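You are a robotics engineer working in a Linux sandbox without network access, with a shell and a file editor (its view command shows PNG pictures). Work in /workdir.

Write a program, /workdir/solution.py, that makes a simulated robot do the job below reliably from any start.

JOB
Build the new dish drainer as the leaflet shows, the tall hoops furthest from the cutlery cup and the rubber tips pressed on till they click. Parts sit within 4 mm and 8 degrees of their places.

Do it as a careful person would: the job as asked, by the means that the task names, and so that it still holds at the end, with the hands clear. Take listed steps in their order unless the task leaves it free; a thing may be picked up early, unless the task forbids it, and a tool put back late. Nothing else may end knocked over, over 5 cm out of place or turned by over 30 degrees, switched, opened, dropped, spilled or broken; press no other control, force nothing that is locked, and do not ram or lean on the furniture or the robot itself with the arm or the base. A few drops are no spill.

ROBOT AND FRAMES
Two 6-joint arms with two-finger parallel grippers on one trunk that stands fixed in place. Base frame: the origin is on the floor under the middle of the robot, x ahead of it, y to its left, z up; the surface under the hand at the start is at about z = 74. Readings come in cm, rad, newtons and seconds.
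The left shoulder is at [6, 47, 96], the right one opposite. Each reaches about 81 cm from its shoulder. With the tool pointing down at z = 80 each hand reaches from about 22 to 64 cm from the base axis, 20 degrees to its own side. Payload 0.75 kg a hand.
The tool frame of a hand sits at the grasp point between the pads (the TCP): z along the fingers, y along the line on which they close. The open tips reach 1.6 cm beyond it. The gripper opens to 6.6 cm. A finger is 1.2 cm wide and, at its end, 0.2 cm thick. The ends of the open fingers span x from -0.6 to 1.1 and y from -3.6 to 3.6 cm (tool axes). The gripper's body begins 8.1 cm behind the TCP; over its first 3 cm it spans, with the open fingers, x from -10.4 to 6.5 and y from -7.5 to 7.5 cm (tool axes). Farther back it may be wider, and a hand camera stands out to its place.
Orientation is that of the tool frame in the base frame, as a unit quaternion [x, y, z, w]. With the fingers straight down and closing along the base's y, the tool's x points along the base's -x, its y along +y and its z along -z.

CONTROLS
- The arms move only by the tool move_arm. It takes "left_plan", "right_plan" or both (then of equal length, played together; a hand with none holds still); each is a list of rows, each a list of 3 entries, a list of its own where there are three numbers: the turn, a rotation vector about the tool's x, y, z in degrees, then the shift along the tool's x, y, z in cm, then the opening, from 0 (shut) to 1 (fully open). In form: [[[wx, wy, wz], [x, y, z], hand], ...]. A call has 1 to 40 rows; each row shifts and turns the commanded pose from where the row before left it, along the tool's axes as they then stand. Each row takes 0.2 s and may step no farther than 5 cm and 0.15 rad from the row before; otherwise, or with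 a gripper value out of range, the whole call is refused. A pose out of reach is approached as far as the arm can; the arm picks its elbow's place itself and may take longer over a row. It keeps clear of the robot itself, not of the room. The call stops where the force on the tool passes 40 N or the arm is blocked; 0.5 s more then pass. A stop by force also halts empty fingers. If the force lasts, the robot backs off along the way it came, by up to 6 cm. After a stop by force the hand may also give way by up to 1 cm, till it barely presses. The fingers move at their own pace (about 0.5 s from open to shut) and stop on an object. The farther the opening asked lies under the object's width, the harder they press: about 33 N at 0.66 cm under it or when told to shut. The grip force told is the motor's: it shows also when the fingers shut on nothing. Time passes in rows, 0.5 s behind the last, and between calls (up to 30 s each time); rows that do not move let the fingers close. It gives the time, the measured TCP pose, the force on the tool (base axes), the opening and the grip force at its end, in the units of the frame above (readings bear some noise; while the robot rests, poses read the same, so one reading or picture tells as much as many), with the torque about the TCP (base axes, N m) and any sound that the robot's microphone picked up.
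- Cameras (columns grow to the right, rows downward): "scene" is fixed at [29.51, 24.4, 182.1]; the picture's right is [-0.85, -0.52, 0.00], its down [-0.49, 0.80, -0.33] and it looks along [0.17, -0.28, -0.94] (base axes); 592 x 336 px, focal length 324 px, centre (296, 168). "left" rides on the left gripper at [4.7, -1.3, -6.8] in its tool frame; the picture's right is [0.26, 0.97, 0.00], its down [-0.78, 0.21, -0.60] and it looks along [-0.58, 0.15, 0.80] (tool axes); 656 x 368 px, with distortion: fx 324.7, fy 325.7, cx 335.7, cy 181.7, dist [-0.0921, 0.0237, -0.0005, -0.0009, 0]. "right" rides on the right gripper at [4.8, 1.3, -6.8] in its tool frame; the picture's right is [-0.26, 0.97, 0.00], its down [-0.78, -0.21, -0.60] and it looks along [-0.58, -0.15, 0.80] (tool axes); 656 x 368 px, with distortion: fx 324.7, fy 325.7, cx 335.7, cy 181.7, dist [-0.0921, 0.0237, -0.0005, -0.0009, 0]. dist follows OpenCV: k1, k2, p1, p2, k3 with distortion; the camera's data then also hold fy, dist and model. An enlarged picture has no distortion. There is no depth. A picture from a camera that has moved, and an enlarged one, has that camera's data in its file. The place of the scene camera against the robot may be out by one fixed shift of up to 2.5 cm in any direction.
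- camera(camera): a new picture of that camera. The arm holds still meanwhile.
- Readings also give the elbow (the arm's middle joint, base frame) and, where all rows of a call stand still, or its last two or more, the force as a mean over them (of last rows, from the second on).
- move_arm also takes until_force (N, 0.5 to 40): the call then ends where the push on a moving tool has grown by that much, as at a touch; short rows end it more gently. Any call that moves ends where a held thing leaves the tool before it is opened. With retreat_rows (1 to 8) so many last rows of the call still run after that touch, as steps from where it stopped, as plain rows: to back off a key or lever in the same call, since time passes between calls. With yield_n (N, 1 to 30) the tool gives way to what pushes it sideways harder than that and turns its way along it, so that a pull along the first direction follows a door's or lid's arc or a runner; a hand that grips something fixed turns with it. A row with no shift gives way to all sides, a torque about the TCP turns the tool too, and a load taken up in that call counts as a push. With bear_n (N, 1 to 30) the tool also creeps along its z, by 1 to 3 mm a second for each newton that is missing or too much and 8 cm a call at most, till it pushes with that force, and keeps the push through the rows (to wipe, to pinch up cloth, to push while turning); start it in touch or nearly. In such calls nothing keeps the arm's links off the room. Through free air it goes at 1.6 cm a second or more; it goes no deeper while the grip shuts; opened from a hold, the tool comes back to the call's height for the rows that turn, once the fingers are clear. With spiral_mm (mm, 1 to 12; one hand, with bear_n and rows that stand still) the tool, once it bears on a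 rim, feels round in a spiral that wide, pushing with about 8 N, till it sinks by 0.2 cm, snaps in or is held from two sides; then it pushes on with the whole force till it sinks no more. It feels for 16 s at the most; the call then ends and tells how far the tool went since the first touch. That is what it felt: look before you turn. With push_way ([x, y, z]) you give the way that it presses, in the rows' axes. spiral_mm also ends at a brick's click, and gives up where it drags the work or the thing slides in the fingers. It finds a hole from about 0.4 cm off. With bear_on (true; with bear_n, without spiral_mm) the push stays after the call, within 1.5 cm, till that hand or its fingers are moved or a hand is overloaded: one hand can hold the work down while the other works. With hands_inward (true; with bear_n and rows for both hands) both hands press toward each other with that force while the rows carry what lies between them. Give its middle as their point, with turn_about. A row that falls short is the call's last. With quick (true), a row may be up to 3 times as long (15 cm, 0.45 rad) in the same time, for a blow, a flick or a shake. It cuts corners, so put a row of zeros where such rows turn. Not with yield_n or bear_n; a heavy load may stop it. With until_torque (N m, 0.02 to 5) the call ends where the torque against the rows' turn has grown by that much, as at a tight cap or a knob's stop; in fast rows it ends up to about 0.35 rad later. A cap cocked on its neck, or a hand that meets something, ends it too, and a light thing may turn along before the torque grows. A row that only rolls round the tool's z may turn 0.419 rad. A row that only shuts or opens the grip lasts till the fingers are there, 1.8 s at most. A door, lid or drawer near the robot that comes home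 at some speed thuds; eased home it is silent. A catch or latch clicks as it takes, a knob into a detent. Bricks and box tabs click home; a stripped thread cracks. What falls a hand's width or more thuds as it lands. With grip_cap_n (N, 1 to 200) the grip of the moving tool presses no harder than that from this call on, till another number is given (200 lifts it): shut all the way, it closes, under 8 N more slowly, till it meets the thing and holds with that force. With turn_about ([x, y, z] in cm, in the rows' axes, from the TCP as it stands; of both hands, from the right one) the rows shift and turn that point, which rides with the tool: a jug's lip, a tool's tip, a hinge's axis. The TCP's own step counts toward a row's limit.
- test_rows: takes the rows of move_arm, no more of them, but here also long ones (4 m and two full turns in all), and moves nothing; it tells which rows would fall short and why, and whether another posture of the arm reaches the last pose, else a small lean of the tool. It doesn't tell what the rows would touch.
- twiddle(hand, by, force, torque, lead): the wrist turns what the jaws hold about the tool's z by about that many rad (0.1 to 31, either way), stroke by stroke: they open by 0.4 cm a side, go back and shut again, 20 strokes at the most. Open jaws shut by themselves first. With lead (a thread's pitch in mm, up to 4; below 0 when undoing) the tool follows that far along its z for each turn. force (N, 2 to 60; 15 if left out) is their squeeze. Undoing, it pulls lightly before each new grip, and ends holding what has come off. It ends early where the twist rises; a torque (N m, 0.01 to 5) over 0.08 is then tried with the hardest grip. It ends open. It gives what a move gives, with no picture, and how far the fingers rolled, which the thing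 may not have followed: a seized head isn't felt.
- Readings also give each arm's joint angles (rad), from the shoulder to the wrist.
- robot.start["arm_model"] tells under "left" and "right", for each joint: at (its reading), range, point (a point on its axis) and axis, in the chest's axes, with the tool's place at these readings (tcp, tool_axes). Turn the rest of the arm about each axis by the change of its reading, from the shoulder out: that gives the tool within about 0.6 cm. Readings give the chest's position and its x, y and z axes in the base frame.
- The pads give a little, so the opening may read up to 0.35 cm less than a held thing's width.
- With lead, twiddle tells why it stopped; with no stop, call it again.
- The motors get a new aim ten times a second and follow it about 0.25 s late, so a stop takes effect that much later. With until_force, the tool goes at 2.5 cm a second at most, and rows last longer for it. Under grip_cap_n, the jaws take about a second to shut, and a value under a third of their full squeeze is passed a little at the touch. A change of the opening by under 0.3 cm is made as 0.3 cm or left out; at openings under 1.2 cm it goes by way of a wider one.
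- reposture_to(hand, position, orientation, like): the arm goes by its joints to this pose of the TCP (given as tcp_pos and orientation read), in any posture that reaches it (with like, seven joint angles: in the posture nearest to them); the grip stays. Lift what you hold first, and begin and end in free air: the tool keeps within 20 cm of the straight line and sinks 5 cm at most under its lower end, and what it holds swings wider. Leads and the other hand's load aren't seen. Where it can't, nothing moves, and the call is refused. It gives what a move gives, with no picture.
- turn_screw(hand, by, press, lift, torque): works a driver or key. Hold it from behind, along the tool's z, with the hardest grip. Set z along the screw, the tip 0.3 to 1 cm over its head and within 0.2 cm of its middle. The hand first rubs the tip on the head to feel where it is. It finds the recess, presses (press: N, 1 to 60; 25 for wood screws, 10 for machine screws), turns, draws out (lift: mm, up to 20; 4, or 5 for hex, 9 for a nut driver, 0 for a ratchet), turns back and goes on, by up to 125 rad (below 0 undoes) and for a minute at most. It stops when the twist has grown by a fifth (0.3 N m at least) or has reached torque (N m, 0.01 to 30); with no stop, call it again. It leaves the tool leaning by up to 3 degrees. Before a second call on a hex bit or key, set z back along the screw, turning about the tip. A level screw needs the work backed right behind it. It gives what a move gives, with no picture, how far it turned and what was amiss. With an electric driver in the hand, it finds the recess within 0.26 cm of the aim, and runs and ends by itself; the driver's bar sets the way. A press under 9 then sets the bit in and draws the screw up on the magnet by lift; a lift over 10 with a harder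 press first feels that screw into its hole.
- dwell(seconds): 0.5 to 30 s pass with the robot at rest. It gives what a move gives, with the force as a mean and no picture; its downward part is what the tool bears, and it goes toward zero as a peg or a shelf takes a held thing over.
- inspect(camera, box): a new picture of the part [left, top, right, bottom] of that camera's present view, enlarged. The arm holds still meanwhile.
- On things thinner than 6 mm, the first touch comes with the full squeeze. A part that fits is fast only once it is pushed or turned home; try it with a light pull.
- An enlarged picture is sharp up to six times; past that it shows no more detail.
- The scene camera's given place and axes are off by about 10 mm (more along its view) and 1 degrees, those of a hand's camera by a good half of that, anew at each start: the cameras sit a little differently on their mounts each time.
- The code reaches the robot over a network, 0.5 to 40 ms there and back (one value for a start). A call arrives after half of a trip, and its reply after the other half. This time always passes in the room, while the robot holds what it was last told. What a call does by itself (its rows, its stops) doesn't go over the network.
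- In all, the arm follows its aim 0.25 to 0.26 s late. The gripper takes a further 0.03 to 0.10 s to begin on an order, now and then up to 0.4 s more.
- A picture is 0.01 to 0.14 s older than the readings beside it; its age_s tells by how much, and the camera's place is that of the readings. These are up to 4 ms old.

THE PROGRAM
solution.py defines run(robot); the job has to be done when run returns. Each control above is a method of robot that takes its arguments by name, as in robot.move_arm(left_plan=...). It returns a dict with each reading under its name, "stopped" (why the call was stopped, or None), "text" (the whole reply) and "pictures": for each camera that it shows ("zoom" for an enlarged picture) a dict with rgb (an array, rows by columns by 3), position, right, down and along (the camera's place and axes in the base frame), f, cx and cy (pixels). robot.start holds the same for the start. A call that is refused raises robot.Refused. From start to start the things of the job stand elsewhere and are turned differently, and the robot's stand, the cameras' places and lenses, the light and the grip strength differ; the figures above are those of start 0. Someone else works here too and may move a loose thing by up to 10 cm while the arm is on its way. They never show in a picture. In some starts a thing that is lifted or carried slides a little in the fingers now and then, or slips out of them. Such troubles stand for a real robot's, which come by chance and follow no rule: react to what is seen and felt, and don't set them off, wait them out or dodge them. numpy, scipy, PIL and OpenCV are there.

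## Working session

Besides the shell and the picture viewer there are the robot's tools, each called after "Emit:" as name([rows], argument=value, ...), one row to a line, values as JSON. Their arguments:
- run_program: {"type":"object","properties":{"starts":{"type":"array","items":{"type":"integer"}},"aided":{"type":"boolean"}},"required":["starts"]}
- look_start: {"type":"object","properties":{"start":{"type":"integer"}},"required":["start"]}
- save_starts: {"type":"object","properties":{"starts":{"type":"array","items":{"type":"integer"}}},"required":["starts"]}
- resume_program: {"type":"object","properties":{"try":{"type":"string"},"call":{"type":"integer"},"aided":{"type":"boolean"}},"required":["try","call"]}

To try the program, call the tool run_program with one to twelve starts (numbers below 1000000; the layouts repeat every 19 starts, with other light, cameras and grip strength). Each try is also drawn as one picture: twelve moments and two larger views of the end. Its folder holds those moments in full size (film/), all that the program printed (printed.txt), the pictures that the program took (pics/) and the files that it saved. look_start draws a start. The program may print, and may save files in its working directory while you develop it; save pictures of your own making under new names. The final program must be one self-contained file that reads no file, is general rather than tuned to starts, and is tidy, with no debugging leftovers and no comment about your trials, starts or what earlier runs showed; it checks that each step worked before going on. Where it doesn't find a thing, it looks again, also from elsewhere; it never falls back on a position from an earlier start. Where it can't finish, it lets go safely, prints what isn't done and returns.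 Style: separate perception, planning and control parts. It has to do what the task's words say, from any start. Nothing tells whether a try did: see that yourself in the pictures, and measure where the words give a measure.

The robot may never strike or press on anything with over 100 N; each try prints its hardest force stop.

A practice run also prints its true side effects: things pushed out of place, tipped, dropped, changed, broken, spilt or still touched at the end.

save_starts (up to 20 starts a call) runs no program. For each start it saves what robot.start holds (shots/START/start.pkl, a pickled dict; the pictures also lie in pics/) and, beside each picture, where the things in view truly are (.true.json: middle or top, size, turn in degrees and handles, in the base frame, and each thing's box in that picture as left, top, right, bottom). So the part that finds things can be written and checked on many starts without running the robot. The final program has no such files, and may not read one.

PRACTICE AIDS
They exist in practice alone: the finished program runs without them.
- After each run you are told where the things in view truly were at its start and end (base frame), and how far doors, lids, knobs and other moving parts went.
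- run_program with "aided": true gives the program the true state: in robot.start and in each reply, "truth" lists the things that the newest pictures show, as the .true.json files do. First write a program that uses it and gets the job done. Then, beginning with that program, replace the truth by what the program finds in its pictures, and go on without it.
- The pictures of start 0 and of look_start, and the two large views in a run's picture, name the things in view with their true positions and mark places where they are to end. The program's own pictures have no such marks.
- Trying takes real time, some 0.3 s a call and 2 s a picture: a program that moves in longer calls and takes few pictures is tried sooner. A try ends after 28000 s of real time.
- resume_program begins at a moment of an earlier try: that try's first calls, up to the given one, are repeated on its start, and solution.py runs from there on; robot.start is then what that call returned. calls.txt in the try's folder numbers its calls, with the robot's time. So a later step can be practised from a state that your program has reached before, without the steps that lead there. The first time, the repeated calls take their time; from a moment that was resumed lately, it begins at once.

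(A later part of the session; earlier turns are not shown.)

```bash
cd /workdir && grep -h '!!' runs/0{2[5-9],3[0-6]}*/log.txt | sed 's/.*!! //; s/[-0-9.]\+/N/g' | cut -c1-150 | sort | uniq -c | sort -rn | head -20; grep -n "has lost" -B12 -A6 runs/036_start74/log.txt | cut -c1-190; grep -h "leaves\|left the" runs/*/log.txt | cut -c1-200 | head
```

```text
     47 move_arm None heard: snap 
      2 move_arm None heard: snap | stops so far: N, the hardest at N N 
      1 move_arm stopped in row N (right hand): the force on the tool passed its limit at N N (the readings are from after the stop) (hand on the other arm); 
      1 move_arm None right hand out of reach, approached as far as the arm can: row N (row N: the arm would meet the robot's body; short by N cm and N rad) 
      1 move_arm None heard: thud 
432-1014 1831    = measure left ->  fit q1.00 n306 v4 d0.089 step [ 0.2 -0.   0. ] [0.17 0.04 0.14] 083_measure
433-1014 1831   = at_rest post[49.23 -13.73 75.49 h-108 l0.6] ->  
434-1025 1852    = measure left ->  fit q0.70 n104 v5 d0.078 step [-0.4 -0.1 -0.1] [-0.07 -0.07 -0.17] 084_measure
435-1025 1852   = in_hand tip[48.99 -13.88 92.72 h-78 l1.0] ->  
436-1045 1871    = _line_up tip[49.02 -13.76 88.53 h-78 l0.8] -> 0.09 
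437-1046 1872   = _press tip[49.46 -13.25 88.46 h-78 l2.5] -> False 
438-1047 1874  X insert the tip did not go in 
439-1047 1874  PRINT Looking again, as the tip did not go in.
440-1047 1874  > recover tip[48.81 -14.06 88.98 h-78 l1.0] False
441-1049 1877  SEATED post [ 0.08 -0.25  0.09] lean 0.6 
442-1049 1877  = choose seat tip -> tip[48.47 -14.48 89.60 h-78 l2.7] noplan 
443-1049 1877  > put_away tip[48.47 -14.48 89.60 h-78 l2.7]
444:1051 1882  X put_away the right hand has lost what it held 
445:1051 1882  PRINT Looking again, as the right hand has lost what it held.
446-1051 1882  > recover tip[24.84 -15.79 78.63 h-78 l2.5] False
447-1052 1883   > find_anew tip[24.76 -16.04 78.47 h-78 l3.0]
448-1060 1890     = measure right 0.80 1 ->  
449-1063 1921     = _deck_anew right ->  
450-1066 1954     = measure right 0.80 3 ->  
451-1069 1986     = _deck_anew right ->  
```

```bash
cd /workdir && for n in 76 78 79 80 84 86; do echo "== $n"; grep -E "DROP|find [a-z ]+ [0-9] of|PRINT|choose|gripped|settle" runs/037_start$n/log.txt | awk '/DROP/{f=1} f' | cut -c11-175 | sed 's/Looking again, as//; s/= choose seat [a-z ]* -> //' | uniq | awk '{k=$0; gsub(/[-0-9.]+/,"",k); c[k]++; if(c[k]<=4) print}' | head -34; done
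```

```text
== 76
  DROP at [40.8 13.8 91.4]
 PRINT  the left hand has lost what it held.
    find handle 1 of 1 [40.42 14.01 77.30 h174 l113.4] 003_find
 handle[40.42 14.01 77.30 h174 l113.4] noplan 
  = settle 0.10 -> 0.07 
  = settle 0.12 -> 0.11 
  gripped right 0.28
 handle[40.42 14.01 77.30 h174 l113.4] noplan 
 PRINT  no way was found to bring the handle to its place.
 handle[40.41 14.08 77.30 h174 l113.4] noplan 
 PRINT  no way was found to bring the handle to its place.
 handle[40.42 14.10 77.26 h174 l113.6] noplan 
 PRINT  no way was found to bring the handle to its place.
 PRINT  no way was found to bring the handle to its place.
 PRINT gave up the handle would not go in
== 78
  DROP at [36.8 30.8 95.4]
 PRINT  the left hand has lost what it held.
    find tall hoop 1 of 1 [37.93 30.20 77.63 h109 l92.0] 003_find
 tall hoop[37.93 30.20 77.63 h109 l92.0] plan 6.1 l(-0.5,0.6,9.5 p90 l90 c0.0) pass r(2.6,0.1,9.7 p52 l29 c0.5) 
  = settle 0.10 -> 0.04 
  = settle 0.12 -> 0.06 
  gripped left 0.45
 tall hoop[37.92 30.25 83.02 h-71 l91.5] plan 6.0 l(-0.5,0.6,9.5 p90 l89 c0.0) pass r(2.6,0.1,9.7 p52 l29 c0.5) 
  = settle 0.10 -> 0.06 
  = settle 0.12 -> 0.10 
  gripped right 0.55
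 tall hoop[42.78 -0.30 88.58 h-84 l38.4] plan 2.3 r(2.6,0.0,9.7 p52 l30 c0.0) insert r(2.6,0.0,9.7 p52 l30 c0.5) 
 PRINT  the tall hoop has slid in the fingers.
 tall hoop[38.26 20.02 83.04 h-178 l6.4] plan 2.5 r(2.5,0.2,9.3 p51 l24 c0.0) insert r(2.5,0.2,9.3 p51 l24 c0.7) 
 PRINT  the tall hoop is not where it was.
    find tall hoop 1 of 1 [38.06 22.23 77.18 h5 l89.6] 012_find
 tall hoop[38.06 22.23 77.18 h5 l89.6] noplan 
  gripped right 0.28
 tall hoop[38.06 22.23 77.18 h5 l89.6] plan 6.3 l(4.5,0.8,6.0 p90 l0 c1.3) pass r(-2.5,-0.2,9.8 p41 l29 c0.6) 
  gripped left 0.45
 tall hoop[36.73 21.72 87.74 h-1 l90.1] plan 5.0 l(4.5,0.8,6.0 p89 l0 c0.0) pass r(-2.5,-0.2,9.8 p41 l29 c0.6) 
  gripped right 0.5
 tall hoop[42.47 0.55 88.86 h-5 l4.6] plan 2.2 r(-2.5,-0.1,9.8 p41 l30 c0.0) insert r(-2.5,-0.1,9.8 p41 l30 c0.6) 
 tall hoop[33.57 48.43 74.36 h176 l0.3] plan 0.4 l(0.0,0.0,9.3 p0 l0 c0.0) insert l(0.0,0.0,9.3 p0 l0 c0.4) 
  gripped left 0.2
 tall hoop[33.49 48.54 76.68 h176 l0.2] plan 0.7 l(0.0,-0.0,9.1 p0 l0 c0.0) insert l(0.0,-0.0,9.1 p0 l0 c0.7) 
  DROP at [ 36.4  47.  102.4]
 PRINT  the left hand has lost what it held.
    find tall hoop 0 of 1 023_find
    find tall hoop 0 of 1 024_find
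    find tall hoop 1 of 1 [51.76 30.62 80.29 h-91 l90.4] 025_find
 tall hoop[51.76 30.62 80.29 h-91 l90.4] plan 2.5 l(2.6,-0.1,9.8 p46 l14 c0.2) insert l(2.6,-0.1,9.8 p46 l14 c1.1) 
 PRINT  the tall hoop is not where it was.
    find handle 2 of 2 [32.39 31.40 74.47 h176 l2.3] [47.81 30.18 74.51 h176 l1.1] 
== 79
  DROP at [ 52.  -34.7  86.6]
 post[52.09 -34.77 76.88 h97 l0.1] plan 0.2 r(-0.1,0.1,10.0 p30 l0 c0.0) insert r(-0.1,0.1,10.0 p30 l0 c0.0) 
 PRINT  the post did not go in.
 post[52.48 -1.98 79.38 h-140 l0.4] plan 0.2 r(0.0,-0.1,10.2 p26 l2 c0.0) insert r(0.0,-0.1,10.2 p26 l2 c0.0) 
 PRINT  the post did not go in.
 post[50.41 -3.17 78.15 h-140 l4.2] plan 0.2 r(-0.0,-0.0,10.6 p25 l3 c0.0) insert r(-0.0,-0.0,10.6 p25 l3 c0.0) 
 post[52.11 -40.28 74.39 h48 l0.5] plan 0.6 r(-0.1,0.0,10.1 p45 l0 c0.0) insert r(-0.1,0.0,10.1 p45 l0 c0.2) 
  = settle 0.10 -> 0.08 
  = settle 0.12 -> 0.08 
  gripped right 1.24
  DROP at [ 46.6 -15.  124.6]
 PRINT  the right hand has lost what it held.
    find post 1 of 1 [60.14 13.02 74.27 h2 l90.3] 011_find
 post[60.14 13.02 74.27 h2 l90.3] noplan 
  = settle 0.10 -> 0.05 
  = settle 0.12 -> 0.05 
  gripped right 0.29
 post[60.14 13.02 74.27 h2 l90.3] noplan 
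 PRINT  no way was found to bring the post to its place.
 post[60.18 12.78 74.40 h2 l90.3] noplan 
 PRINT  no way was found to bring the post to its place.
 post[60.18 12.30 74.75 h2 l90.0] noplan 
 PRINT  no way was found to bring the post to its place.
 PRINT  no way was found to bring the post to its place.
 PRINT gave up the post would not go in
== 80
  DROP at [39.9 -3.1 96.4]
 PRINT  the right hand has lost what it held.
    find tip 1 of 1 [47.44 3.60 77.50 h24 l173.9] 012_find
 tip[47.44 3.60 77.50 h24 l173.9] noplan 
  = settle 0.10 -> 0.03 
  = settle 0.12 -> 0.10 
  gripped right 0.28
 tip[47.44 3.60 77.50 h24 l173.9] noplan 
 PRINT  no way was found to bring the tip to its place.
 PRINT  the tip is not where it was.
    find handle 2 of 2 [36.12 28.02 74.45 h178 l0.1] [51.53 27.51 74.48 h-2 l1.0] 
    find tall hoop 4 of 4 [52.06 44.77 74.39 h178 l0.2] [51.81 36.15 74.43 h-2 l0.2] [36.65 45.27 74.39 h178 l0.6] [36.39 36.59 74.40 h178 l0.1] 
    find low hoop 4 of 4 [51.92 40.47 74.42 h-2 l0.2] [36.50 40.89 74.38 h-1 l0.3] [51.65 31.77 74.44 h178 l1.1] [36.27 32.29 74.39 h178 l0.2] 
    find cup 1 of 1 [45.16 -25.66 74.35 h-1 l0.9] 
    find sponge dish 1 of 1 [41.70 -37.81 74.30 h-180 l0.4] 
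    find divider 1 of 1 [50.76 -37.82 74.46 h91 l1.0] 
    find post 1 of 1 [57.54 -34.76 74.46 h54 l0.4] 
    find tip 2 of 3 [33.68 -34.75 74.42 h-68 l0.3] [33.69 -23.81 74.37 h-108 l0.2] 017_find
    find tip 1 of 1 [44.79 2.81 77.42 h97 l176.9] 018_find
 tip[44.79 2.81 77.42 h97 l176.9] noplan 
 PRINT  no way was found to bring the tip to its place.
 tip[44.73 2.79 77.34 h97 l178.3] noplan 
 PRINT  no way was found to bring the tip to its place.
 PRINT  no way was found to bring the tip to its place.
 PRINT gave up the tip would not go in
== 84
  DROP at [41.3 17.1 91.7]
 PRINT  the left hand has lost what it held.
    find handle 0 of 1 003_find
    find handle 0 of 1 004_find
    find handle 0 of 1 005_find
    find handle 0 of 1 006_find
    find handle 1 of 1 [28.19 17.88 75.43 h-111 l88.3] 007_find
 handle[28.19 17.88 75.43 h-111 l88.3] plan 3.9 r(0.2,-0.5,5.2 p90 l90 c0.4) pass l(-3.0,0.0,5.0 p14 l0 c0.0) 
  = settle 0.10 -> 0.06 
  = settle 0.12 -> 0.06 
  gripped right 1.45
 handle[28.19 17.72 81.62 h-112 l88.1] plan 3.5 r(0.2,-0.4,5.1 p89 l89 c0.0) pass l(-3.0,0.0,5.0 p14 l0 c0.0) 
  = settle 0.10 -> 0.03 
  = settle 0.12 -> 0.09 
  gripped left 1.35
 handle[41.18 -4.82 94.60 h-44 l64.8] plan 0.4 l(-3.0,0.0,4.9 p14 l0 c0.0) insert l(-3.0,0.0,4.9 p14 l0 c0.0) 
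 tall hoop[36.16 38.27 74.41 h-0 l0.1] plan 0.3 l(0.0,0.1,9.3 p14 l14 c0.0) insert l(0.0,0.1,9.3 p14 l14 c0.1) 
  gripped left 0.26
 tall hoop[36.16 38.35 76.94 h-0 l0.4] plan 0.6 l(-0.0,0.2,9.3 p15 l15 c0.0) insert l(-0.0,0.2,9.3 p15 l15 c0.4) 
  DROP at [46.6 34.8 97.9]
 PRINT  the left hand has lost what it held.
    find tall hoop 0 of 1 015_find
    find tall hoop 0 of 1 016_find
    find tall hoop 0 of 1 017_find
    find tall hoop 1 of 1 [51.62 38.54 74.44 h0 l2.3] 
 tall hoop[36.18 29.69 74.40 h-180 l0.2] plan 0.3 l(0.0,-0.1,9.3 p14 l14 c0.0) insert l(0.0,-0.1,9.3 p14 l14 c0.1) 
  gripped left 0.26
 tall hoop[36.21 29.68 76.88 h-180 l0.3] plan 0.5 l(-0.1,-0.2,9.3 p15 l15 c0.0) insert l(-0.1,-0.2,9.3 p15 l15 c0.3) 
 low hoop[36.15 25.40 74.38 h180 l0.3] plan 2.4 l(2.5,0.1,6.3 p33 l14 c0.0) insert l(2.5,0.1,6.3 p33 l14 c1.3) 
  gripped left 0.49
 low hoop[36.26 25.36 76.97 h-180 l0.2] plan 2.4 l(2.4,0.1,6.3 p33 l14 c0.0) insert l(2.4,0.1,6.3 p33 l14 c1.4) 
  DROP at [33.7 25.1 83.9]
 PRINT  the left hand has lost what it held.
    find low hoop 0 of 1 024_find
== 86
  DROP at [ 49.4 -21.6 101.6]
 PRINT  the right hand has lost what it held.
    find post 1 of 1 [53.40 17.59 74.93 h87 l91.4] 007_find
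 post[53.40 17.59 74.93 h87 l91.4] noplan 
  = settle 0.10 -> 0.08 
  = settle 0.12 -> 0.02 
  gripped right 0.28
 post[53.40 17.59 74.93 h87 l91.4] noplan 
 PRINT  no way was found to bring the post to its place.
 post[53.33 17.63 75.05 h87 l90.0] plan 6.4 l(0.5,0.0,10.2 p90 l0 c2.1) pass r(0.2,0.1,3.7 p60 l0 c0.0) 
  = settle 0.10 -> 0.09 
  = settle 0.12 -> 0.05 
  gripped left 0.29
 PRINT  the fingers did not close on the post.
 post[53.24 17.56 75.16 h-93 l90.1] plan 6.7 l(0.5,0.0,10.2 p90 l0 c1.2) pass r(0.1,-0.1,6.4 p119 l0 c0.0) 
  gripped left 0.3
 PRINT  the fingers did not close on the post.
 post[53.29 17.34 75.07 h-97 l90.4] plan 6.6 l(0.5,0.0,8.5 p90 l0 c1.7) pass r(0.0,0.3,10.7 p30 l0 c0.0) 
  gripped left 0.29
 PRINT  the fingers did not close on the post.
 post[53.35 17.03 75.07 h-87 l89.7] plan 6.4 l(0.5,0.0,6.3 p90 l0 c1.6) pass r(-0.1,-0.2,10.7 p30 l0 c0.0) 
  gripped left 0.3
 PRINT  the fingers did not close on the post.
 PRINT  the fingers did not get round the post.
 post[52.89 14.91 75.07 h-75 l88.8] plan 3.8 l(0.5,0.0,8.6 p75 l0 c1.3) insert l(0.5,0.0,8.6 p75 l0 c0.2) 
 post[53.63 14.85 74.42 h88 l89.9] noplan 
 PRINT  no way was found to bring the post to its place.
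 post[53.64 14.61 74.75 h77 l87.8] plan 6.4 l(0.5,0.0,10.3 p75 l0 c0.9) insert l(0.5,0.0,10.3 p75 l0 c0.2) 
 PRINT  the fingers did not get round the post.
 PRINT gave up the post would not go in
```

```bash
cd /workdir && grep -n "DROP" -A40 runs/037_start86/log.txt | cut -c1-180 | sed -n 1,48p; ls runs/037_start86/dbg | head -30; cat sh.py
```

```text
58: 151  333   DROP at [ 49.4 -21.6 101.6]
59- 152  334   !! move_arm None heard: thud 
60- 154  344  X insert the right hand has lost what it held 
61- 154  344  PRINT Looking again, as the right hand has lost what it held.
62- 154  344  > recover post[53.50 6.73 85.47 h-106 l8.8] False
63- 155  346   > find_anew post[53.43 6.72 85.39 h-106 l8.6]
64- 159  356     = measure right 0.80 1 ->  fit q0.93 n85 v1 d0.040 step [ 0.  0. -0.] [0.03 0.03 0.  ] 006_measure
65- 159  356    = deck right -> 0.05 
66- 159  356    > survey 
67- 172  378     find post 1 of 1 [53.40 17.59 74.93 h87 l91.4] 007_find
68- 172  378  = choose seat post -> post[53.40 17.59 74.93 h87 l91.4] noplan 
69- 172  378  > draw_deck r(0.0,0.0,1.4 p0 l0 c0.3) 3.50
70- 177  389   = settle 0.10 -> 0.08 
71- 178  391   = settle 0.12 -> 0.02 
72- 179  392   gripped right 0.28
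73- 181  394   bear 3 off [ 1.15 -0.24 -0.01] F [11.2, 5.5, 2.4] turn 2.0
74- 182  395   bear 6 off [ 0.82 -0.17 -0.01] F [9.9, 2.0, 3.8] turn 1.8
75- 183  395   bear 9 off [ 0.67 -0.17 -0.03] F [12.4, 5.3, 5.0] turn 2.0
76- 184  396   bear 12 off [ 0.1  -0.05 -0.04] F [12.9, 6.3, 7.2] turn 2.0
77- 190  407    = measure right 0.80 1 ->  fit q0.93 n95 v1 d0.038 step [-0.  0.  0.] [-0.  0. -0.] 008_measure
78- 195  416    = measure right 0.80 3 ->  fit q0.94 n249 v3 d0.026 step [-0. -0.  0.] [-0. -0. -0.] 009_measure
79- 195  416   = deck right -> 1.66 
80- 195  416  = choose seat post -> post[53.40 17.59 74.93 h87 l91.4] noplan 
81- 195  416  PRINT Looking again, as no way was found to bring the post to its place.
82- 195  416  > recover post[53.40 17.59 74.93 h87 l91.4] False
83- 203  433    = measure left ->  fit q0.74 n381 v4 d0.095 step [ 1.6 -0.5  0. ] [ 0.07 -0.09  0.07] 010_measure
84- 203  433   = at_rest post[53.33 17.63 75.05 h87 l90.0] ->  
85- 203  433  = choose seat post -> post[53.33 17.63 75.05 h87 l90.0] plan 6.4 l(0.5,0.0,10.2 p90 l0 c2.1) pass r(0.2,0.1,3.7 p60 l0 c0.0) 
86- 203  433  > pick post[53.33 17.63 75.05 h87 l90.0] l(0.5,0.0,10.2 p90 l0 c2.1)
87- 207  439   = glance post[53.34 17.53 75.05 h-94 l90.1] -> True fit q0.75 n95 v1 d0.145 step [ 0.1 -0.1 -0. ] [-0.01 -0.1  -0.  ] 011_glance
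88- 209  441   = settle 0.10 -> 0.09 
89- 213  445   = settle 0.12 -> 0.05 
90- 214  446   gripped left 0.29
91- 215  447  X pick the fingers did not close on the post 
92- 215  447  PRINT Looking again, as the fingers did not close on the post.
93- 215  447  > recover post[53.34 17.53 75.05 h-94 l90.1] False
94- 226  469    = measure left ->  fit q0.73 n367 v4 d0.070 step [0.5 0.1 0. ] [0.11 0.03 0.1 ] 012_measure
95- 226  469   = at_rest post[53.24 17.56 75.16 h-93 l90.1] ->  
96- 226  469  = choose seat post -> post[53.24 17.56 75.16 h-93 l90.1] plan 6.7 l(0.5,0.0,10.2 p90 l0 c1.2) pass r(0.1,-0.1,6.4 p119 l0 c0.0) 
97- 226  469  > pick post[53.24 17.56 75.16 h-93 l90.1] l(0.5,0.0,10.2 p90 l0 c1.2)
98- 230  474   = glance post[53.23 17.39 75.16 h-94 l90.1] -> True fit q0.75 n95 v1 d0.147 step [ 0.1 -0.1  0.1] [ 0.01 -0.15  0.  ] 013_glance
001_glance.jpg
002_measure.jpg
003_measure.jpg
004_measure.jpg
005_glance.jpg
006_measure.jpg
007_find.jpg
008_measure.jpg
009_measure.jpg
010_measure.jpg
011_glance.jpg
012_measure.jpg
013_glance.jpg
014_measure.jpg
015_glance.jpg
016_measure.jpg
017_glance.jpg
018_measure.jpg
019_glance.jpg
020_measure.jpg
021_glance.jpg
022_measure.jpg
023_glance.jpg
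024_measure.jpg
025_glance.jpg
026_measure.jpg
027_glance.jpg
028_measure.jpg
029_glance.jpg
030_measure.jpg
import sys,cv2,numpy as np,glob
# sh.py run idx... : stacks dbg pictures, 3 tiles a row
r=glob.glob('/workdir/runs/%s*'%sys.argv[1])[0]; T=[]
for a in sys.argv[2:]:
    f=glob.glob(r+'/dbg/%03d_*'%int(a))[0]; im=cv2.imread(f)
    for x in range(0,im.shape[1],492): t=im[:,x:x+492].copy(); cv2.putText(t,a,(3,14),0,.5,(0,255,255),1); T.append(t)
n=min(3,len(T))
while len(T)%n: T.append(T[0]*0)
cv2.imwrite('/workdir/view/t.png',np.vstack([np.hstack(T[j:j+n]) for j in range(0,len(T),n)]))
```

```bash
cd /workdir && python3 sh.py 037_start86 10 11 13
```

```text
(no output)
```

View /workdir/view/t.png

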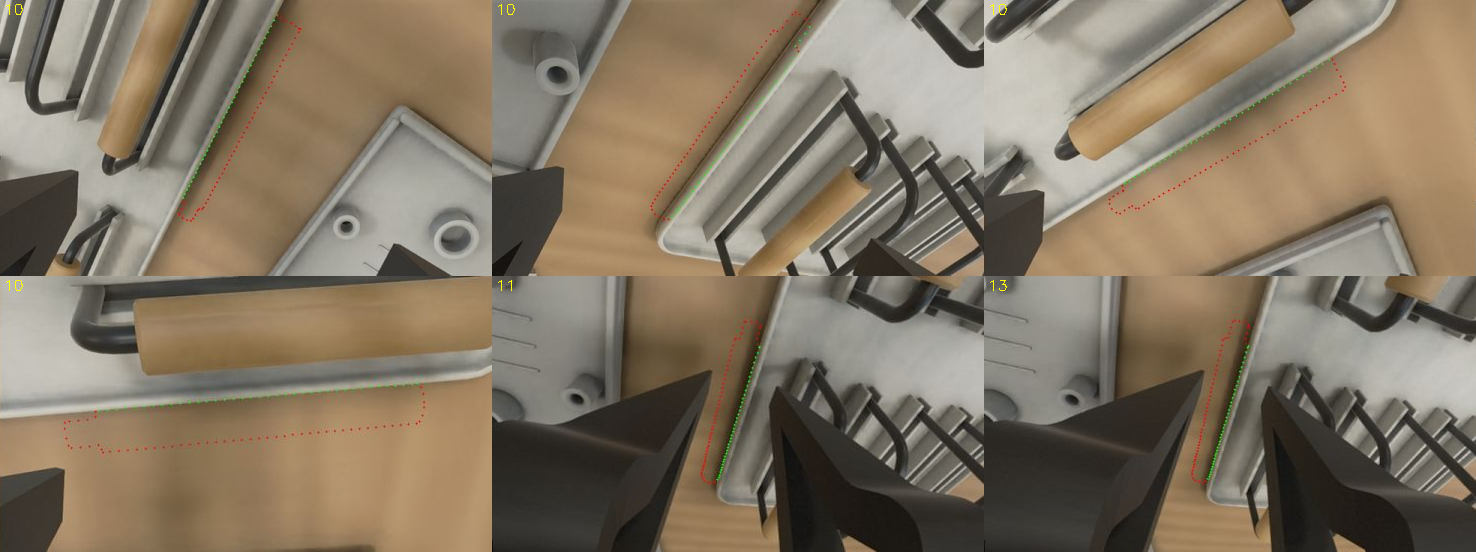

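```bash
cd /workdir && cat src/44_fit.py src/15_body.py; sed -n 1,60p src/40_view.py
```

```text
# ======================================================================================
# Perception: fitting a body's outline to pictures
# ======================================================================================
def hulls(view, body, frame):
    """For each piece: its corners on the outline, as points and as pixels."""
    points = apply(frame, body.corners)
    pixels = view.project(points).astype(np.float32)
    for span in body.spans:
        order = cv2.convexHull(pixels[span], returnPoints=False)[:, 0] + span.start
        yield points[order], pixels[order]


def covered(view, things):
    """The view with pictures of the depth and the material of its blockers and of these (body, pose) pairs."""
    shapes = []
    for body, frame in [*view.blockers, *things]:
        local = apply(inverse(view.pose) @ frame, body.corners)
        if local[:, 2].max() < 1:
            continue
        pixels = view.project(np.c_[local[:, :2], np.maximum(local[:, 2], 0.5)], np.eye(4))
        if np.all(pixels.max(axis=0) > 0) and np.all(pixels.min(axis=0) < view.size):
            pixels, firsts = pixels.round().astype(np.int32), [span.start for span in body.spans]
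            depths = np.add.reduceat(local[:, 2], firsts) / np.diff([*firsts, len(local)])
            shapes += [(depth, MATERIALS.index(material), pixels[span])
                       for depth, span, material in zip(depths, body.spans, body.materials) if depth > 0]
    view.cover = np.empty((*view.size[::-1], 2), np.float32)
    cv2.rectangle(view.cover, (0, 0), view.size.tolist(), (1e3, -1), cv2.FILLED)
    for depth, material, pixels in sorted(shapes, key=lambda shape: -shape[0]):
        cv2.fillConvexPoly(view.cover, cv2.convexHull(pixels), (float(depth), material))
    return view


def lookup(image, pixels):
    column, row = np.moveaxis(np.clip(pixels.round().astype(int), 0, np.subtract(image.shape[1::-1], 1)), -1, 0)
    return image[row, column]


# A body that is sought around guess. Spread tells how far it may be turned and shifted in the axes of pivot.
# Nothing of it shows below floor.
Subject = collections.namedtuple("Subject", "body guess pivot spread floor")


class Outline:
    """The part of a body's outline that shows in one view."""

    def __init__(self, view, body, frame, floor):
        self.view, spacing = view, min(0.3, body.size / 20)
        points, normals, kinds, mask = [], [], [], np.zeros(view.size[::-1], np.uint8)
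        for material, (corners, pixels) in zip(body.materials, hulls(view, body, frame)):
            cv2.fillConvexPoly(mask, (pixels * 16).astype(np.int32), 1, shift=4)
            corners, sides = np.vstack([corners, corners[:1]]), np.roll(pixels, -1, axis=0) - pixels
            way = np.r_[0, np.cumsum(np.linalg.norm(np.diff(corners, axis=0), axis=1))]
            at = np.arange(spacing / 2, way[-1], spacing)
            points.append(np.column_stack([np.interp(at, way, column) for column in corners.T]))
            normals.append(unit(sides[np.searchsorted(way, at) - 1] @ [[0, -1], [1, 0]]))
            kinds += [MATERIALS.index(material)] * len(at)
        points, normals, kinds = np.vstack(points), np.vstack(normals), np.array(kinds, int)
        pixels, depth = view.project(points), np.maximum(view.depth(points), 1)
        across = normals * (view.focal[0] / depth)[:, None]
        keep = view.inside(pixels, 2) & (points[:, 2] > floor) & (depth > 3)
        keep &= lookup(mask, pixels + normals * 1.5 + across * 0.05) == 0
        for offset in (0.12, 0.3) if body is HOLES else (-0.15, 0.0, 0.15, 0.3):
            near, material = lookup(view.cover, pixels + across * offset).T
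            keep &= (near > depth + 0.5) & (material != kinds) & (material != MATERIALS.index("robot"))
        self.points, self.normals, self.across = points[keep], normals[keep], across[keep]
        self.pixels, self.kinds = pixels[keep], kinds[keep]
        self.coarseness = np.maximum(depth[keep] / view.focal[0] / 0.07, 1)

    def tones(self, offsets):
        """The picture's tones on lines across the outline."""
        tones = np.zeros((len(self.kinds), len(offsets)), np.float32)
        for kind in set(self.kinds):
            chosen = self.kinds == kind
            lines = self.pixels[chosen, None] + self.across[chosen, None] * offsets[:, None]
            tones[chosen] = sample(self.view.tone(MATERIALS[kind]), lines)
        return tones

    def slopes(self, pivot):
        """How far each outline point moves outward as the body turns and shifts in the axes of pivot."""
        rays = self.view.pose[:3, :2] @ self.normals.T
        sight = unit(self.points - self.view.pose[:3, 3])
        along = self.view.pose[:3, 2]
        outward = (rays.T - along * (np.sum(rays.T * sight, axis=1) / (sight @ along))[:, None]) @ pivot[:3, :3]
        return np.c_[np.cross(apply(inverse(pivot), self.points), outward), outward]


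def edge_strength(tones, width):
    """From 0 to 1: how clearly the tone falls outward over this many steps."""
    fall = -ndimage.gaussian_filter1d(tones, width, axis=1, order=1, mode="nearest") * width * 2.5
    return np.tanh(np.maximum(fall, 0))


def doubt(subject, covariance):
    """The standard deviation of a subject's marks, given that of its turn and shift."""
    arms = apply(inverse(subject.pivot) @ subject.guess, subject.body.marks)
    slopes = np.concatenate([np.cross(np.eye(3), arms[:, None]), np.broadcast_to(np.eye(3), (8, 3, 3))], axis=1)
    slopes = slopes @ subject.pivot[:3, :3].T * [1, 1, 0.6]
    return np.sqrt(np.einsum("nik,ij,njk", slopes, covariance, slopes) / 8)


class Fit:
    """The pose of a subject that best explains some covered views. Quality is the share of its outline that was met."""

    STEP, FEWEST = 0.025, 12

    def __init__(self, views, subject):
        self.views, self.subject, self.spread = views, subject, np.asarray(subject.spread, float)
        self.step, self.count, self.quality, self.doubt = np.zeros(6), 0, 0.0, np.inf
        if self._search() and self._refine(0.2) and self._refine(0.1):
            self._refine(0.06)

    @property
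    def pose(self):
        return nudged(self.subject.pivot, self.step) @ inverse(self.subject.pivot) @ self.subject.guess

    def _measure(self, reach):
        subject, offsets = self.subject, np.arange(-round(reach / self.STEP), round(reach / self.STEP) + 1) * self.STEP
        self.outlines = [Outline(view, subject.body, self.pose, subject.floor) for view in self.views]
        self.count = sum(len(outline.points) for outline in self.outlines)
        pivot = shifted(subject.pivot, subject.pivot[:3, :3] @ self.step[3:])
        return (offsets, np.vstack([outline.tones(offsets) for outline in self.outlines]),
                np.vstack([outline.slopes(pivot) for outline in self.outlines]))

    def _search(self):
        """Tries many poses, closer and closer round the best."""
        subject = self.subject
        size = np.linalg.norm(apply(inverse(subject.pivot) @ subject.guess, subject.body.corners), axis=1).max()
        _, tones, slopes = self._measure(min(0.4 + 2.5 * (self.spread[:3].max() * size + self.spread[3:].max()), 3.5))
        if self.count < self.FEWEST:
            return False
        chosen = np.unique(np.linspace(0, self.count - 1, 220).astype(int))
        tones, slopes = tones[chosen], (slopes[chosen] * self.spread / self.STEP).astype(np.float32)
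        random, last = np.random.default_rng(0), tones.shape[1] - 1
        tries = random.normal(size=(2000, 6)) * random.uniform(0.2, 1.3, (2000, 1))
        for width in (8, 6, 4, 3, 2):
            strength = edge_strength(tones, width)
            places = np.clip((tries.astype(np.float32) @ slopes.T + (last + 1) / 2).astype(np.int32), 0, last)
            score = strength[np.arange(len(chosen)), places].mean(axis=1) - 0.004 * np.sum(tries ** 2, axis=1)
            best = tries[np.argsort(-score)[:25]]
            stride = np.linalg.cholesky(np.linalg.inv(slopes.T @ slopes / len(slopes) / width ** 2 + np.eye(6)))
            tries = np.vstack([best, np.repeat(best, 28, axis=0) + random.normal(size=(700, 6)) @ stride.T * 0.45])
        self.step = best[0] * self.spread
        return True

    def _refine(self, window):
        """Moves the outline onto the nearest edges within this distance."""
        offsets, tones, slopes = self._measure(window + 0.3)
        if self.count < self.FEWEST:
            self.quality = 0.0
            return False
        fall = -ndimage.gaussian_filter1d(tones, 1.6, axis=1, order=1, mode="nearest") * 4
        peak = np.argmax(np.tanh(fall) * np.exp(-0.5 * (offsets / window) ** 2), axis=1)
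        edges = offsets[peak]
        for _ in range(3):
            share = np.maximum(fall, 1e-6) ** 2 * np.exp(-0.5 * ((offsets - edges[:, None]) / 0.06) ** 2)
            edges = share @ offsets / share.sum(axis=1)
        coarseness = np.concatenate([outline.coarseness for outline in self.outlines])
        strength = np.tanh(np.maximum(fall[np.arange(self.count), peak], 0) * 2 * coarseness)
        rows, change = np.c_[slopes, np.ones(self.count)], np.zeros(7)
        prior = np.diag(1 / np.r_[self.spread, 0.04] ** 2)
        for scale in (window, window / 2, 0.04, 0.04):
            weight = (strength / (1 + ((edges - rows @ change) / scale / coarseness) ** 2) / 0.08 / coarseness) ** 2
            covariance = np.linalg.inv(rows.T * weight @ rows + prior)
            change = covariance @ (rows.T * weight @ edges - prior @ np.r_[self.step, 0])
        self.step = np.r_[rotation_vector(rotation(change[:3]) @ rotation(self.step[:3])), self.step[3:] + change[3:6]]
        inner, outer = (tones[np.arange(self.count), np.clip(peak + step, 0, len(offsets) - 1)] for step in (-8, 8))
        self.matched = (abs(edges - rows @ change) < 0.08 * coarseness) & (strength > 0.45) & (inner - outer > 0.15)
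        self.quality = self.matched.sum() / sum(SHOWING[outline.kinds].sum() for outline in self.outlines)
        self.doubt = doubt(self.subject, covariance[:6, :6])
        return True
def block(low, high):
    return np.array(list(itertools.product(*zip(low, high))), float)


def lathe(profile, sides=24):
    """The corners of a round piece about z with these (radius, height) pairs."""
    angles = np.arange(sides) * 2 * np.pi / sides
    return np.array([[r * np.cos(a), r * np.sin(a), z] for r, z in profile for a in angles])


def rod(start, end, radius, sides=12):
    along = np.subtract(end, start)
    return apply(pose(axes(along, Y), start), lathe([(radius, 0), (radius, np.linalg.norm(along))], sides))


def tub(levels, corner):
    """The corners of a piece with round upright edges and these (length, width, height) levels."""
    ring = lathe([(corner, 0)], 16) @ rot_z(np.pi / 16).T
    return np.vstack([ring + np.sign(ring) * [length / 2 - corner, width / 2 - corner, 0] + [0, 0, z]
                      for length, width, z in levels])


class Body:
    """A rigid thing made of convex pieces, each given by its material and its corners.

    Its marks are the points by which its pose is judged: the corners of its box, or the ends of its axis.
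    """

    def __init__(self, pieces, spacing=0.4, hollow=False, turned=False):
        self.materials = [material for material, _ in pieces]
        self.pieces = [corners for _, corners in pieces]
        self.corners = np.vstack(self.pieces)
        ends = np.cumsum([len(corners) for corners in self.pieces])
        self.spans = [slice(end - len(corners), end) for end, corners in zip(ends, self.pieces)]
        self.low, self.high = self.corners.min(axis=0), self.corners.max(axis=0)
        self.middle, self.box = (self.low + self.high) / 2, block(self.low, self.high)
        self.marks = self.box * Z if turned else self.box
        self.feet, self.size = self.marks[::2], np.linalg.norm(self.high - self.low)
        self.spacing, self.hollow = spacing, hollow

    def faces(self):
        """The planes of all pieces, and the index at which each piece's planes begin."""
        planes = [np.unique(ConvexHull(corners).equations.round(4), axis=0) for corners in self.pieces]
        return np.vstack(planes), np.cumsum([0] + [len(group) for group in planes[:-1]])

    def cloud(self):
        """Points spread over the surface."""
        points = []
        for corners in self.pieces:
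            hull = ConvexHull(corners)
            for (a, b, c), plane in zip(corners[hull.simplices], hull.equations):
                if not (self.hollow and plane[2] > 0.9):
                    count = int(max(np.linalg.norm([b - a, c - a, c - b], axis=1)) / self.spacing * 1.5) + 1
                    i, j = np.nonzero(np.add.outer(np.arange(count + 1), np.arange(count + 1)) <= count)
                    points.append(a + np.outer(i / count, b - a) + np.outer(j / count, c - a))
        points = np.vstack(points)
        return points[np.unique(np.floor(points / self.spacing), axis=0, return_index=True)[1]]

    def core(self):
        """For each material, some points spread through the inside."""
        points = np.random.default_rng(0).uniform(self.low, self.high, (12000, 3))
        planes, firsts = self.faces
        depths = np.maximum.reduceat(planes[:, :3] @ points.T + planes[:, 3:], firsts)
        inside = depths.min(axis=0) < -0.12
        points, materials = points[inside], np.array(self.materials)[depths.argmin(axis=0)[inside]]
        chosen = np.sort(np.unique(np.floor((points - self.low) / 0.9), axis=0, return_index=True)[1])[:48]
        return {material: points[chosen][materials[chosen] == material] for material in set(materials[chosen])}

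    def distances(self, points):
        """A lower bound of each point's distance from the body; below zero inside it."""
        planes, firsts = self.faces
        return np.maximum.reduceat(planes[:, :3] @ points.T + planes[:, 3:], firsts).min(axis=0)

    def clearance(self, frame, points, enough):
        """How far these points stay from the body at this pose, up to enough."""
        local = (points - frame[:3, 3]) @ frame[:3, :3]
        local = local[np.all(abs(local - self.middle) < self.high - self.middle + enough, axis=1)]
        return self.distances(local).min(initial=enough)
# ======================================================================================
# Perception: pictures and cameras
# ======================================================================================
# For each material: the mix of the colours' logarithms in which it stands out from what lies around it.
TONES = {"black": (-0.5, -0.5, -0.5), "beech": (2.4, 0.0, -3.0), "teal": (-2.0, 2.0, 0.0), "hole": (-0.8, -0.8, -0.8)}
MATERIALS = [*TONES, "deck", "robot"]
# The share of each material's outline that can be expected to show: beech is much like the table, and teal mirrors it.
SHOWING = np.array([1.0, 0.55, 0.88, 1.0])


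class View:
    """A picture with its lens, and the joint readings of the hand that took it."""

    def __init__(self, picture, hand, q):
        self.hand, self.q = hand, q
        self.rgb = np.asarray(picture["rgb"])
        self.gray = self.rgb.astype(np.float32).mean(axis=2)
        self.size = np.array(self.gray.shape[::-1])
        self.focal = np.array([picture["f"], picture.get("fy") or picture["f"]], float)
        self.centre = np.array([picture["cx"], picture["cy"]]) - 0.5
        self.dist = None if picture.get("dist") is None else np.array(picture["dist"], float)
        self.pose, self.blockers, self.cover = None, [], None
        self.tones = {}

    def tone(self, material):
        if material not in self.tones:
            colours = np.log(cv2.GaussianBlur(self.rgb.astype(np.float32), (0, 0), 0.7) + 12)
            self.tones[material] = colours @ np.float32(TONES[material])
        return self.tones[material]

    def project(self, points, camera=None):
        """Pixels of these points; those beside or behind the camera land far outside."""
        camera = self.pose if camera is None else camera
        local = (np.asarray(points, float) - camera[:3, 3]) @ camera[:3, :3]
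        depth = np.maximum(local[..., 2], 1e-3)
        x, y = local[..., 0] / depth, local[..., 1] / depth
        if self.dist is not None:
            k1, k2, p1, p2, _ = self.dist
            r = np.minimum(x * x + y * y, 3.0)
            scale = 1 + k1 * r + k2 * r * r
            x, y = (x * (scale + 2 * p1 * np.clip(y, -2, 2)) + p2 * (r + 2 * np.minimum(x * x, 3)),
                    y * (scale + 2 * p2 * np.clip(x, -2, 2)) + p1 * (r + 2 * np.minimum(y * y, 3)))
        return np.clip(np.stack([x, y], axis=-1) * self.focal + self.centre, -9999, 9999)

    def depth(self, points):
        return (points - self.pose[:3, 3]) @ self.pose[:3, 2]

    def inside(self, pixels, border=0.0):
        return np.all((pixels >= border) & (pixels <= self.size - 1 - border), axis=-1)


def sample(image, pixels):
    """The image's values at these pixels."""
    flat = pixels.reshape(-1, 2).astype(np.float32)
    padded = np.zeros((-(-max(len(flat), 1) // 1024) * 1024, 2), np.float32)
    padded[:len(flat)] = flat
    values = cv2.remap(image, padded.reshape(-1, 1024, 2), None, cv2.INTER_LINEAR, borderMode=cv2.BORDER_REPLICATE)
    return values.reshape((-1,) + image.shape[2:])[:len(flat)].reshape(pixels.shape[:-1] + image.shape[2:])
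```

```bash
cd /workdir && ls runs/037_start86/film | head -20; python3 - <<'EOF'
import cv2,numpy as np
ims=[cv2.imread(f'runs/037_start{n}/film.png')[618:980,:640] for n in (76,79,84,86)]
cv2.imwrite('view/t.png',np.vstack([np.hstack(ims[:2]),np.hstack(ims[2:])]))
EOF
```

```text
00_0s.png
01_25s.png
02_68s.png
03_104s.png
04_164s.png
05_213s.png
06_307s.png
07_388s.png
08_540s.png
09_676s.png
10_880s.png
11_965s.png
```

View /workdir/view/t.png

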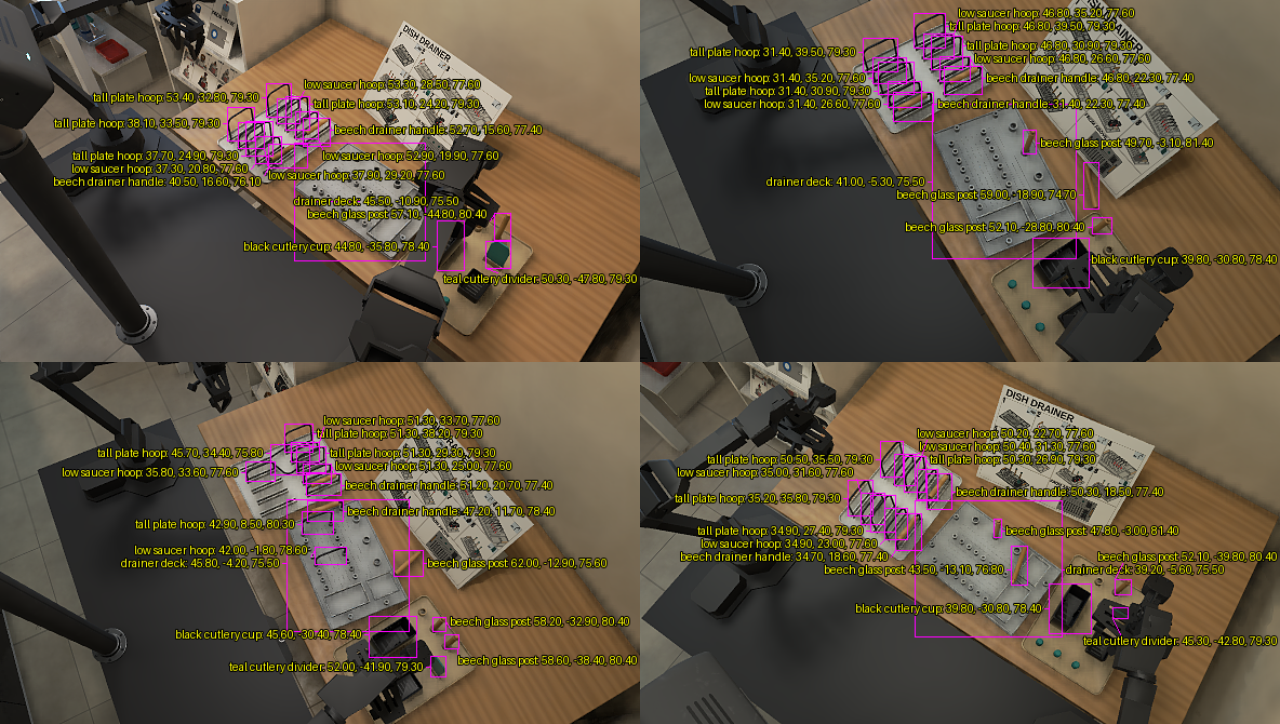

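```bash
cd /workdir && sed -n 120,220p dev/hook.py; cat dev/se.py; ls runs/03[167]*/search_*.pkl | wc -l; df -h /workdir | tail -1
```

```text
    if o == 0: LOG('gripped', s.hand, s.opening)
Arm.set_jaws = _sj2
_be = Arm.bear
def _be2(s, q, f, *a):
    _be(s, q, f, *a)
    if f: LOG('bear', f, 'off', (s.tool[:3, 3] - s.chain.tool(q)[:3, 3]).round(2), 'F', s.reply[s.hand + '_contact_force'], 'turn %.1f' % np.degrees(gap(s.tool, s.chain.tool(q))[1]))
Arm.bear = _be2
_ca = Calibration.add
def _ca2(s, v, m):
    r = _ca(s, v, m); _L.setdefault('cal', []).append(int(r)); _L['calobj'] = s; return r
Calibration.add = _ca2
_sf = Search.find
def _sf2(s, kind, most, things, upright):
    r = _sf(s, kind, most, things, upright)
    ims = []
    for v in s.views:
        im = (255 * (v.rgb / 255.) ** .65).astype(np.uint8)
        for T in r:
            for _, px in hulls(v, kind.body, T): cv2.polylines(im, [px.round().astype(np.int32)], True, (0, 255, 0))
        ims.append(cv2.resize(im, (492, 276), interpolation=cv2.INTER_AREA))
    bad = len(r) < most
    if bad and CFG.get('keepsearch'): pickle.dump((s.views, s.low, kind.name, things), open('search_%03d.pkl' % (_L['pic'] + 1), 'wb'))
    LOG('find', kind.name, len(r), 'of', most, *map(_pz, r), _save(ims, 'find') if bad or not upright else '')
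    return r
Search.find = _sf2
class _Stop(BaseException): pass
class _P(pickle.Pickler):
    def persistent_id(s, o):
        if isinstance(o, _Robot): return 'robot'
        for k, v in globals().items():
            if o is v and isinstance(v, (Kind, Body)): return k
        if isinstance(o, Body):
            for k, v in globals().items():
                if isinstance(v, Kind) and v.body is o: return k + '.body'
        if isinstance(o, type) and o.__name__ in globals() and globals()[o.__name__] is o and o.__module__ == __name__: return o.__name__
class _U(pickle.Unpickler):
    def persistent_load(s, k): return _L['robot'] if k == 'robot' else eval(k)
class pickle_:
    loads = staticmethod(pickle.loads)
    @staticmethod
    def dump(o, f): _P(f).dump(o); f.close()
_pk = pickle; pickle = pickle_
_ch = Job.choose
def _ch2(s, seat):
    k = s.seats.index(seat)
    if k >= CFG.get('stop', 99): raise _Stop()
    if k != _L.get('seat'):
        _L['seat'] = k
        if k == 0 and 'calobj' in _L:
            LOG('cal', ''.join(map(str, _L['cal'])), 'table %.2f' % s.world.table, _pz(s.world.deck), *[np.degrees(a.chain.error[:6]).round(1) for a in s.world.arms.values()])
        os.makedirs('state', exist_ok=True); pickle.dump(s, open('state/%02d_%d.pkl' % (k, _L['calls']), 'wb'))
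        LOG('==== seat', k, seat.kind.name, 'real %.0f' % (time.time() - _L['t0']))
    return _ch(s, seat)
Job.choose = _ch2
_fo = Arm.follow
def _fo2(s, path, *a, **k):
    q0, t0 = s.q, s.trim.copy(); _fo(s, path, *a, **k)
    _L.setdefault('moves', []).append((s.hand, len(path), k.get('learn', 0), q0, path[-1], s.aim, s.q, s.way.copy(), t0, s.chain.load(s.q), s.chain.jacobian(s.q)))
Arm.follow = _fo2
_print = print
def print(*a, **k):
    if 'file' in k: return _print(*a, **k)
    LOG('PRINT', *a)
    if CFG.get('print'): _print(*a)
_run = run
def run(robot):
    robot = _L['robot'] = _Robot(robot)
    try:
        if CFG.get('state'):
            job = _U(open(CFG['state'], 'rb')).load(); _L['calls'] = int(CFG['state'].split('_')[-1][:-4])
            if 'script' in CFG: CFG['script'](job)
            else: job.complete(); job.leave()
        elif 'script' in CFG: CFG['script'](Job(robot))
        else: _run(robot)
    except _Stop: pass
    except Exception:
        LOG(traceback.format_exc()); _print(traceback.format_exc()[-300:])
    pickle.dump(_L.get('moves'), open('moves.pkl', 'wb'))
    import resource; LOG('END real %.0f cpu %.0f mb %.0f' % (time.time() - _L['t0'], time.process_time(), resource.getrusage(0).ru_maxrss / 1024))
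from vw import *
import glob,time
K={k.name:k for k in (CUP,DISH,DIVIDER,POST,TIP,HANDLE,TALL_HOOP,LOW_HOOP)}
for f in sys.argv[1:]:
    views,low,name,things=unp(f); print(f)
    s=Search(views,low,low+[42,36,14],low[2]); things=[t for t in things if t[0] is DECK]
    for name in K:
      for up in (True,False):
        kind=K[name]; t=time.time()
        for v in views: covered(v,things)
        n={'post':3,'tip':3}.get(name,1)
        F=sorted([s._fit(kind,g,up) for g in s._proposals(kind.body,True)[:2*n+6]+([] if up else s._proposals(kind.body,up)[:2*n+20])],key=lambda f:-f.quality); out=[]
        for fit in F:
            m=apply(fit.pose,kind.body.middle)
            if all(np.linalg.norm(m-o[0])>2 for o in out): out.append((m,fit))
        print('  ' if up else '',name[:7].ljust(7) if up else '|',*['%.2f'%o[1].quality for o in out[:n+2]],'t%.0f'%(time.time()-t),end='' if up else '\n')
75
/dev/vda        252G  9.1G   73G  12% /
```

```bash
cd /workdir && grep -E "find [a-z ]+ [0-9] of" runs/037_start84/log.txt | awk '/post/' | cut -c1-150; grep -n "DROP" runs/037_start84/log.txt; ls runs/037*/search_*.pkl runs/036*/search_*.pkl | sed 's/runs.//' | tr '\n' ' '; grep -hE "find [a-z ]+ [0-9] of.*_find" runs/036*/log.txt | cut -c1-150
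```

```text
 110  246   find post 3 of 3 [59.13 -37.85 74.45 h45 l0.4] [58.67 -32.34 74.45 h-135 l0.4] [58.27 -26.88 74.45 h91 l0.4] 
 483  994     find post 1 of 1 [61.13 0.40 76.26 h-168 l91.4] 031_find
33: 120  264   DROP at [41.3 17.1 91.7]
82: 256  559   DROP at [46.6 34.8 97.9]
122: 366  783   DROP at [33.7 25.1 83.9]
160: 460  949   DROP at [ 57.5 -11.5  92.2]
037_start78/search_023.pkl 037_start78/search_024.pkl 037_start78/search_029.pkl 037_start78/search_043.pkl 037_start78/search_044.pkl 037_start78/search_045.pkl 037_start78/search_046.pkl 037_start78/search_047.pkl 037_start78/search_048.pkl 037_start78/search_049.pkl 037_start78/search_058.pkl 037_start78/search_059.pkl 037_start78/search_060.pkl 037_start78/search_061.pkl 037_start78/search_062.pkl 037_start78/search_063.pkl 037_start78/search_064.pkl 037_start80/search_017.pkl 037_start81/search_001.pkl 037_start81/search_002.pkl 037_start82/search_006.pkl 037_start82/search_024.pkl 037_start82/search_025.pkl 037_start84/search_003.pkl 037_start84/search_004.pkl 037_start84/search_005.pkl 037_start84/search_006.pkl 037_start84/search_015.pkl 037_start84/search_016.pkl 037_start84/search_017.pkl 037_start84/search_024.pkl ls: cannot access 'runs/036*/search_*.pkl': No such file or directory
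```

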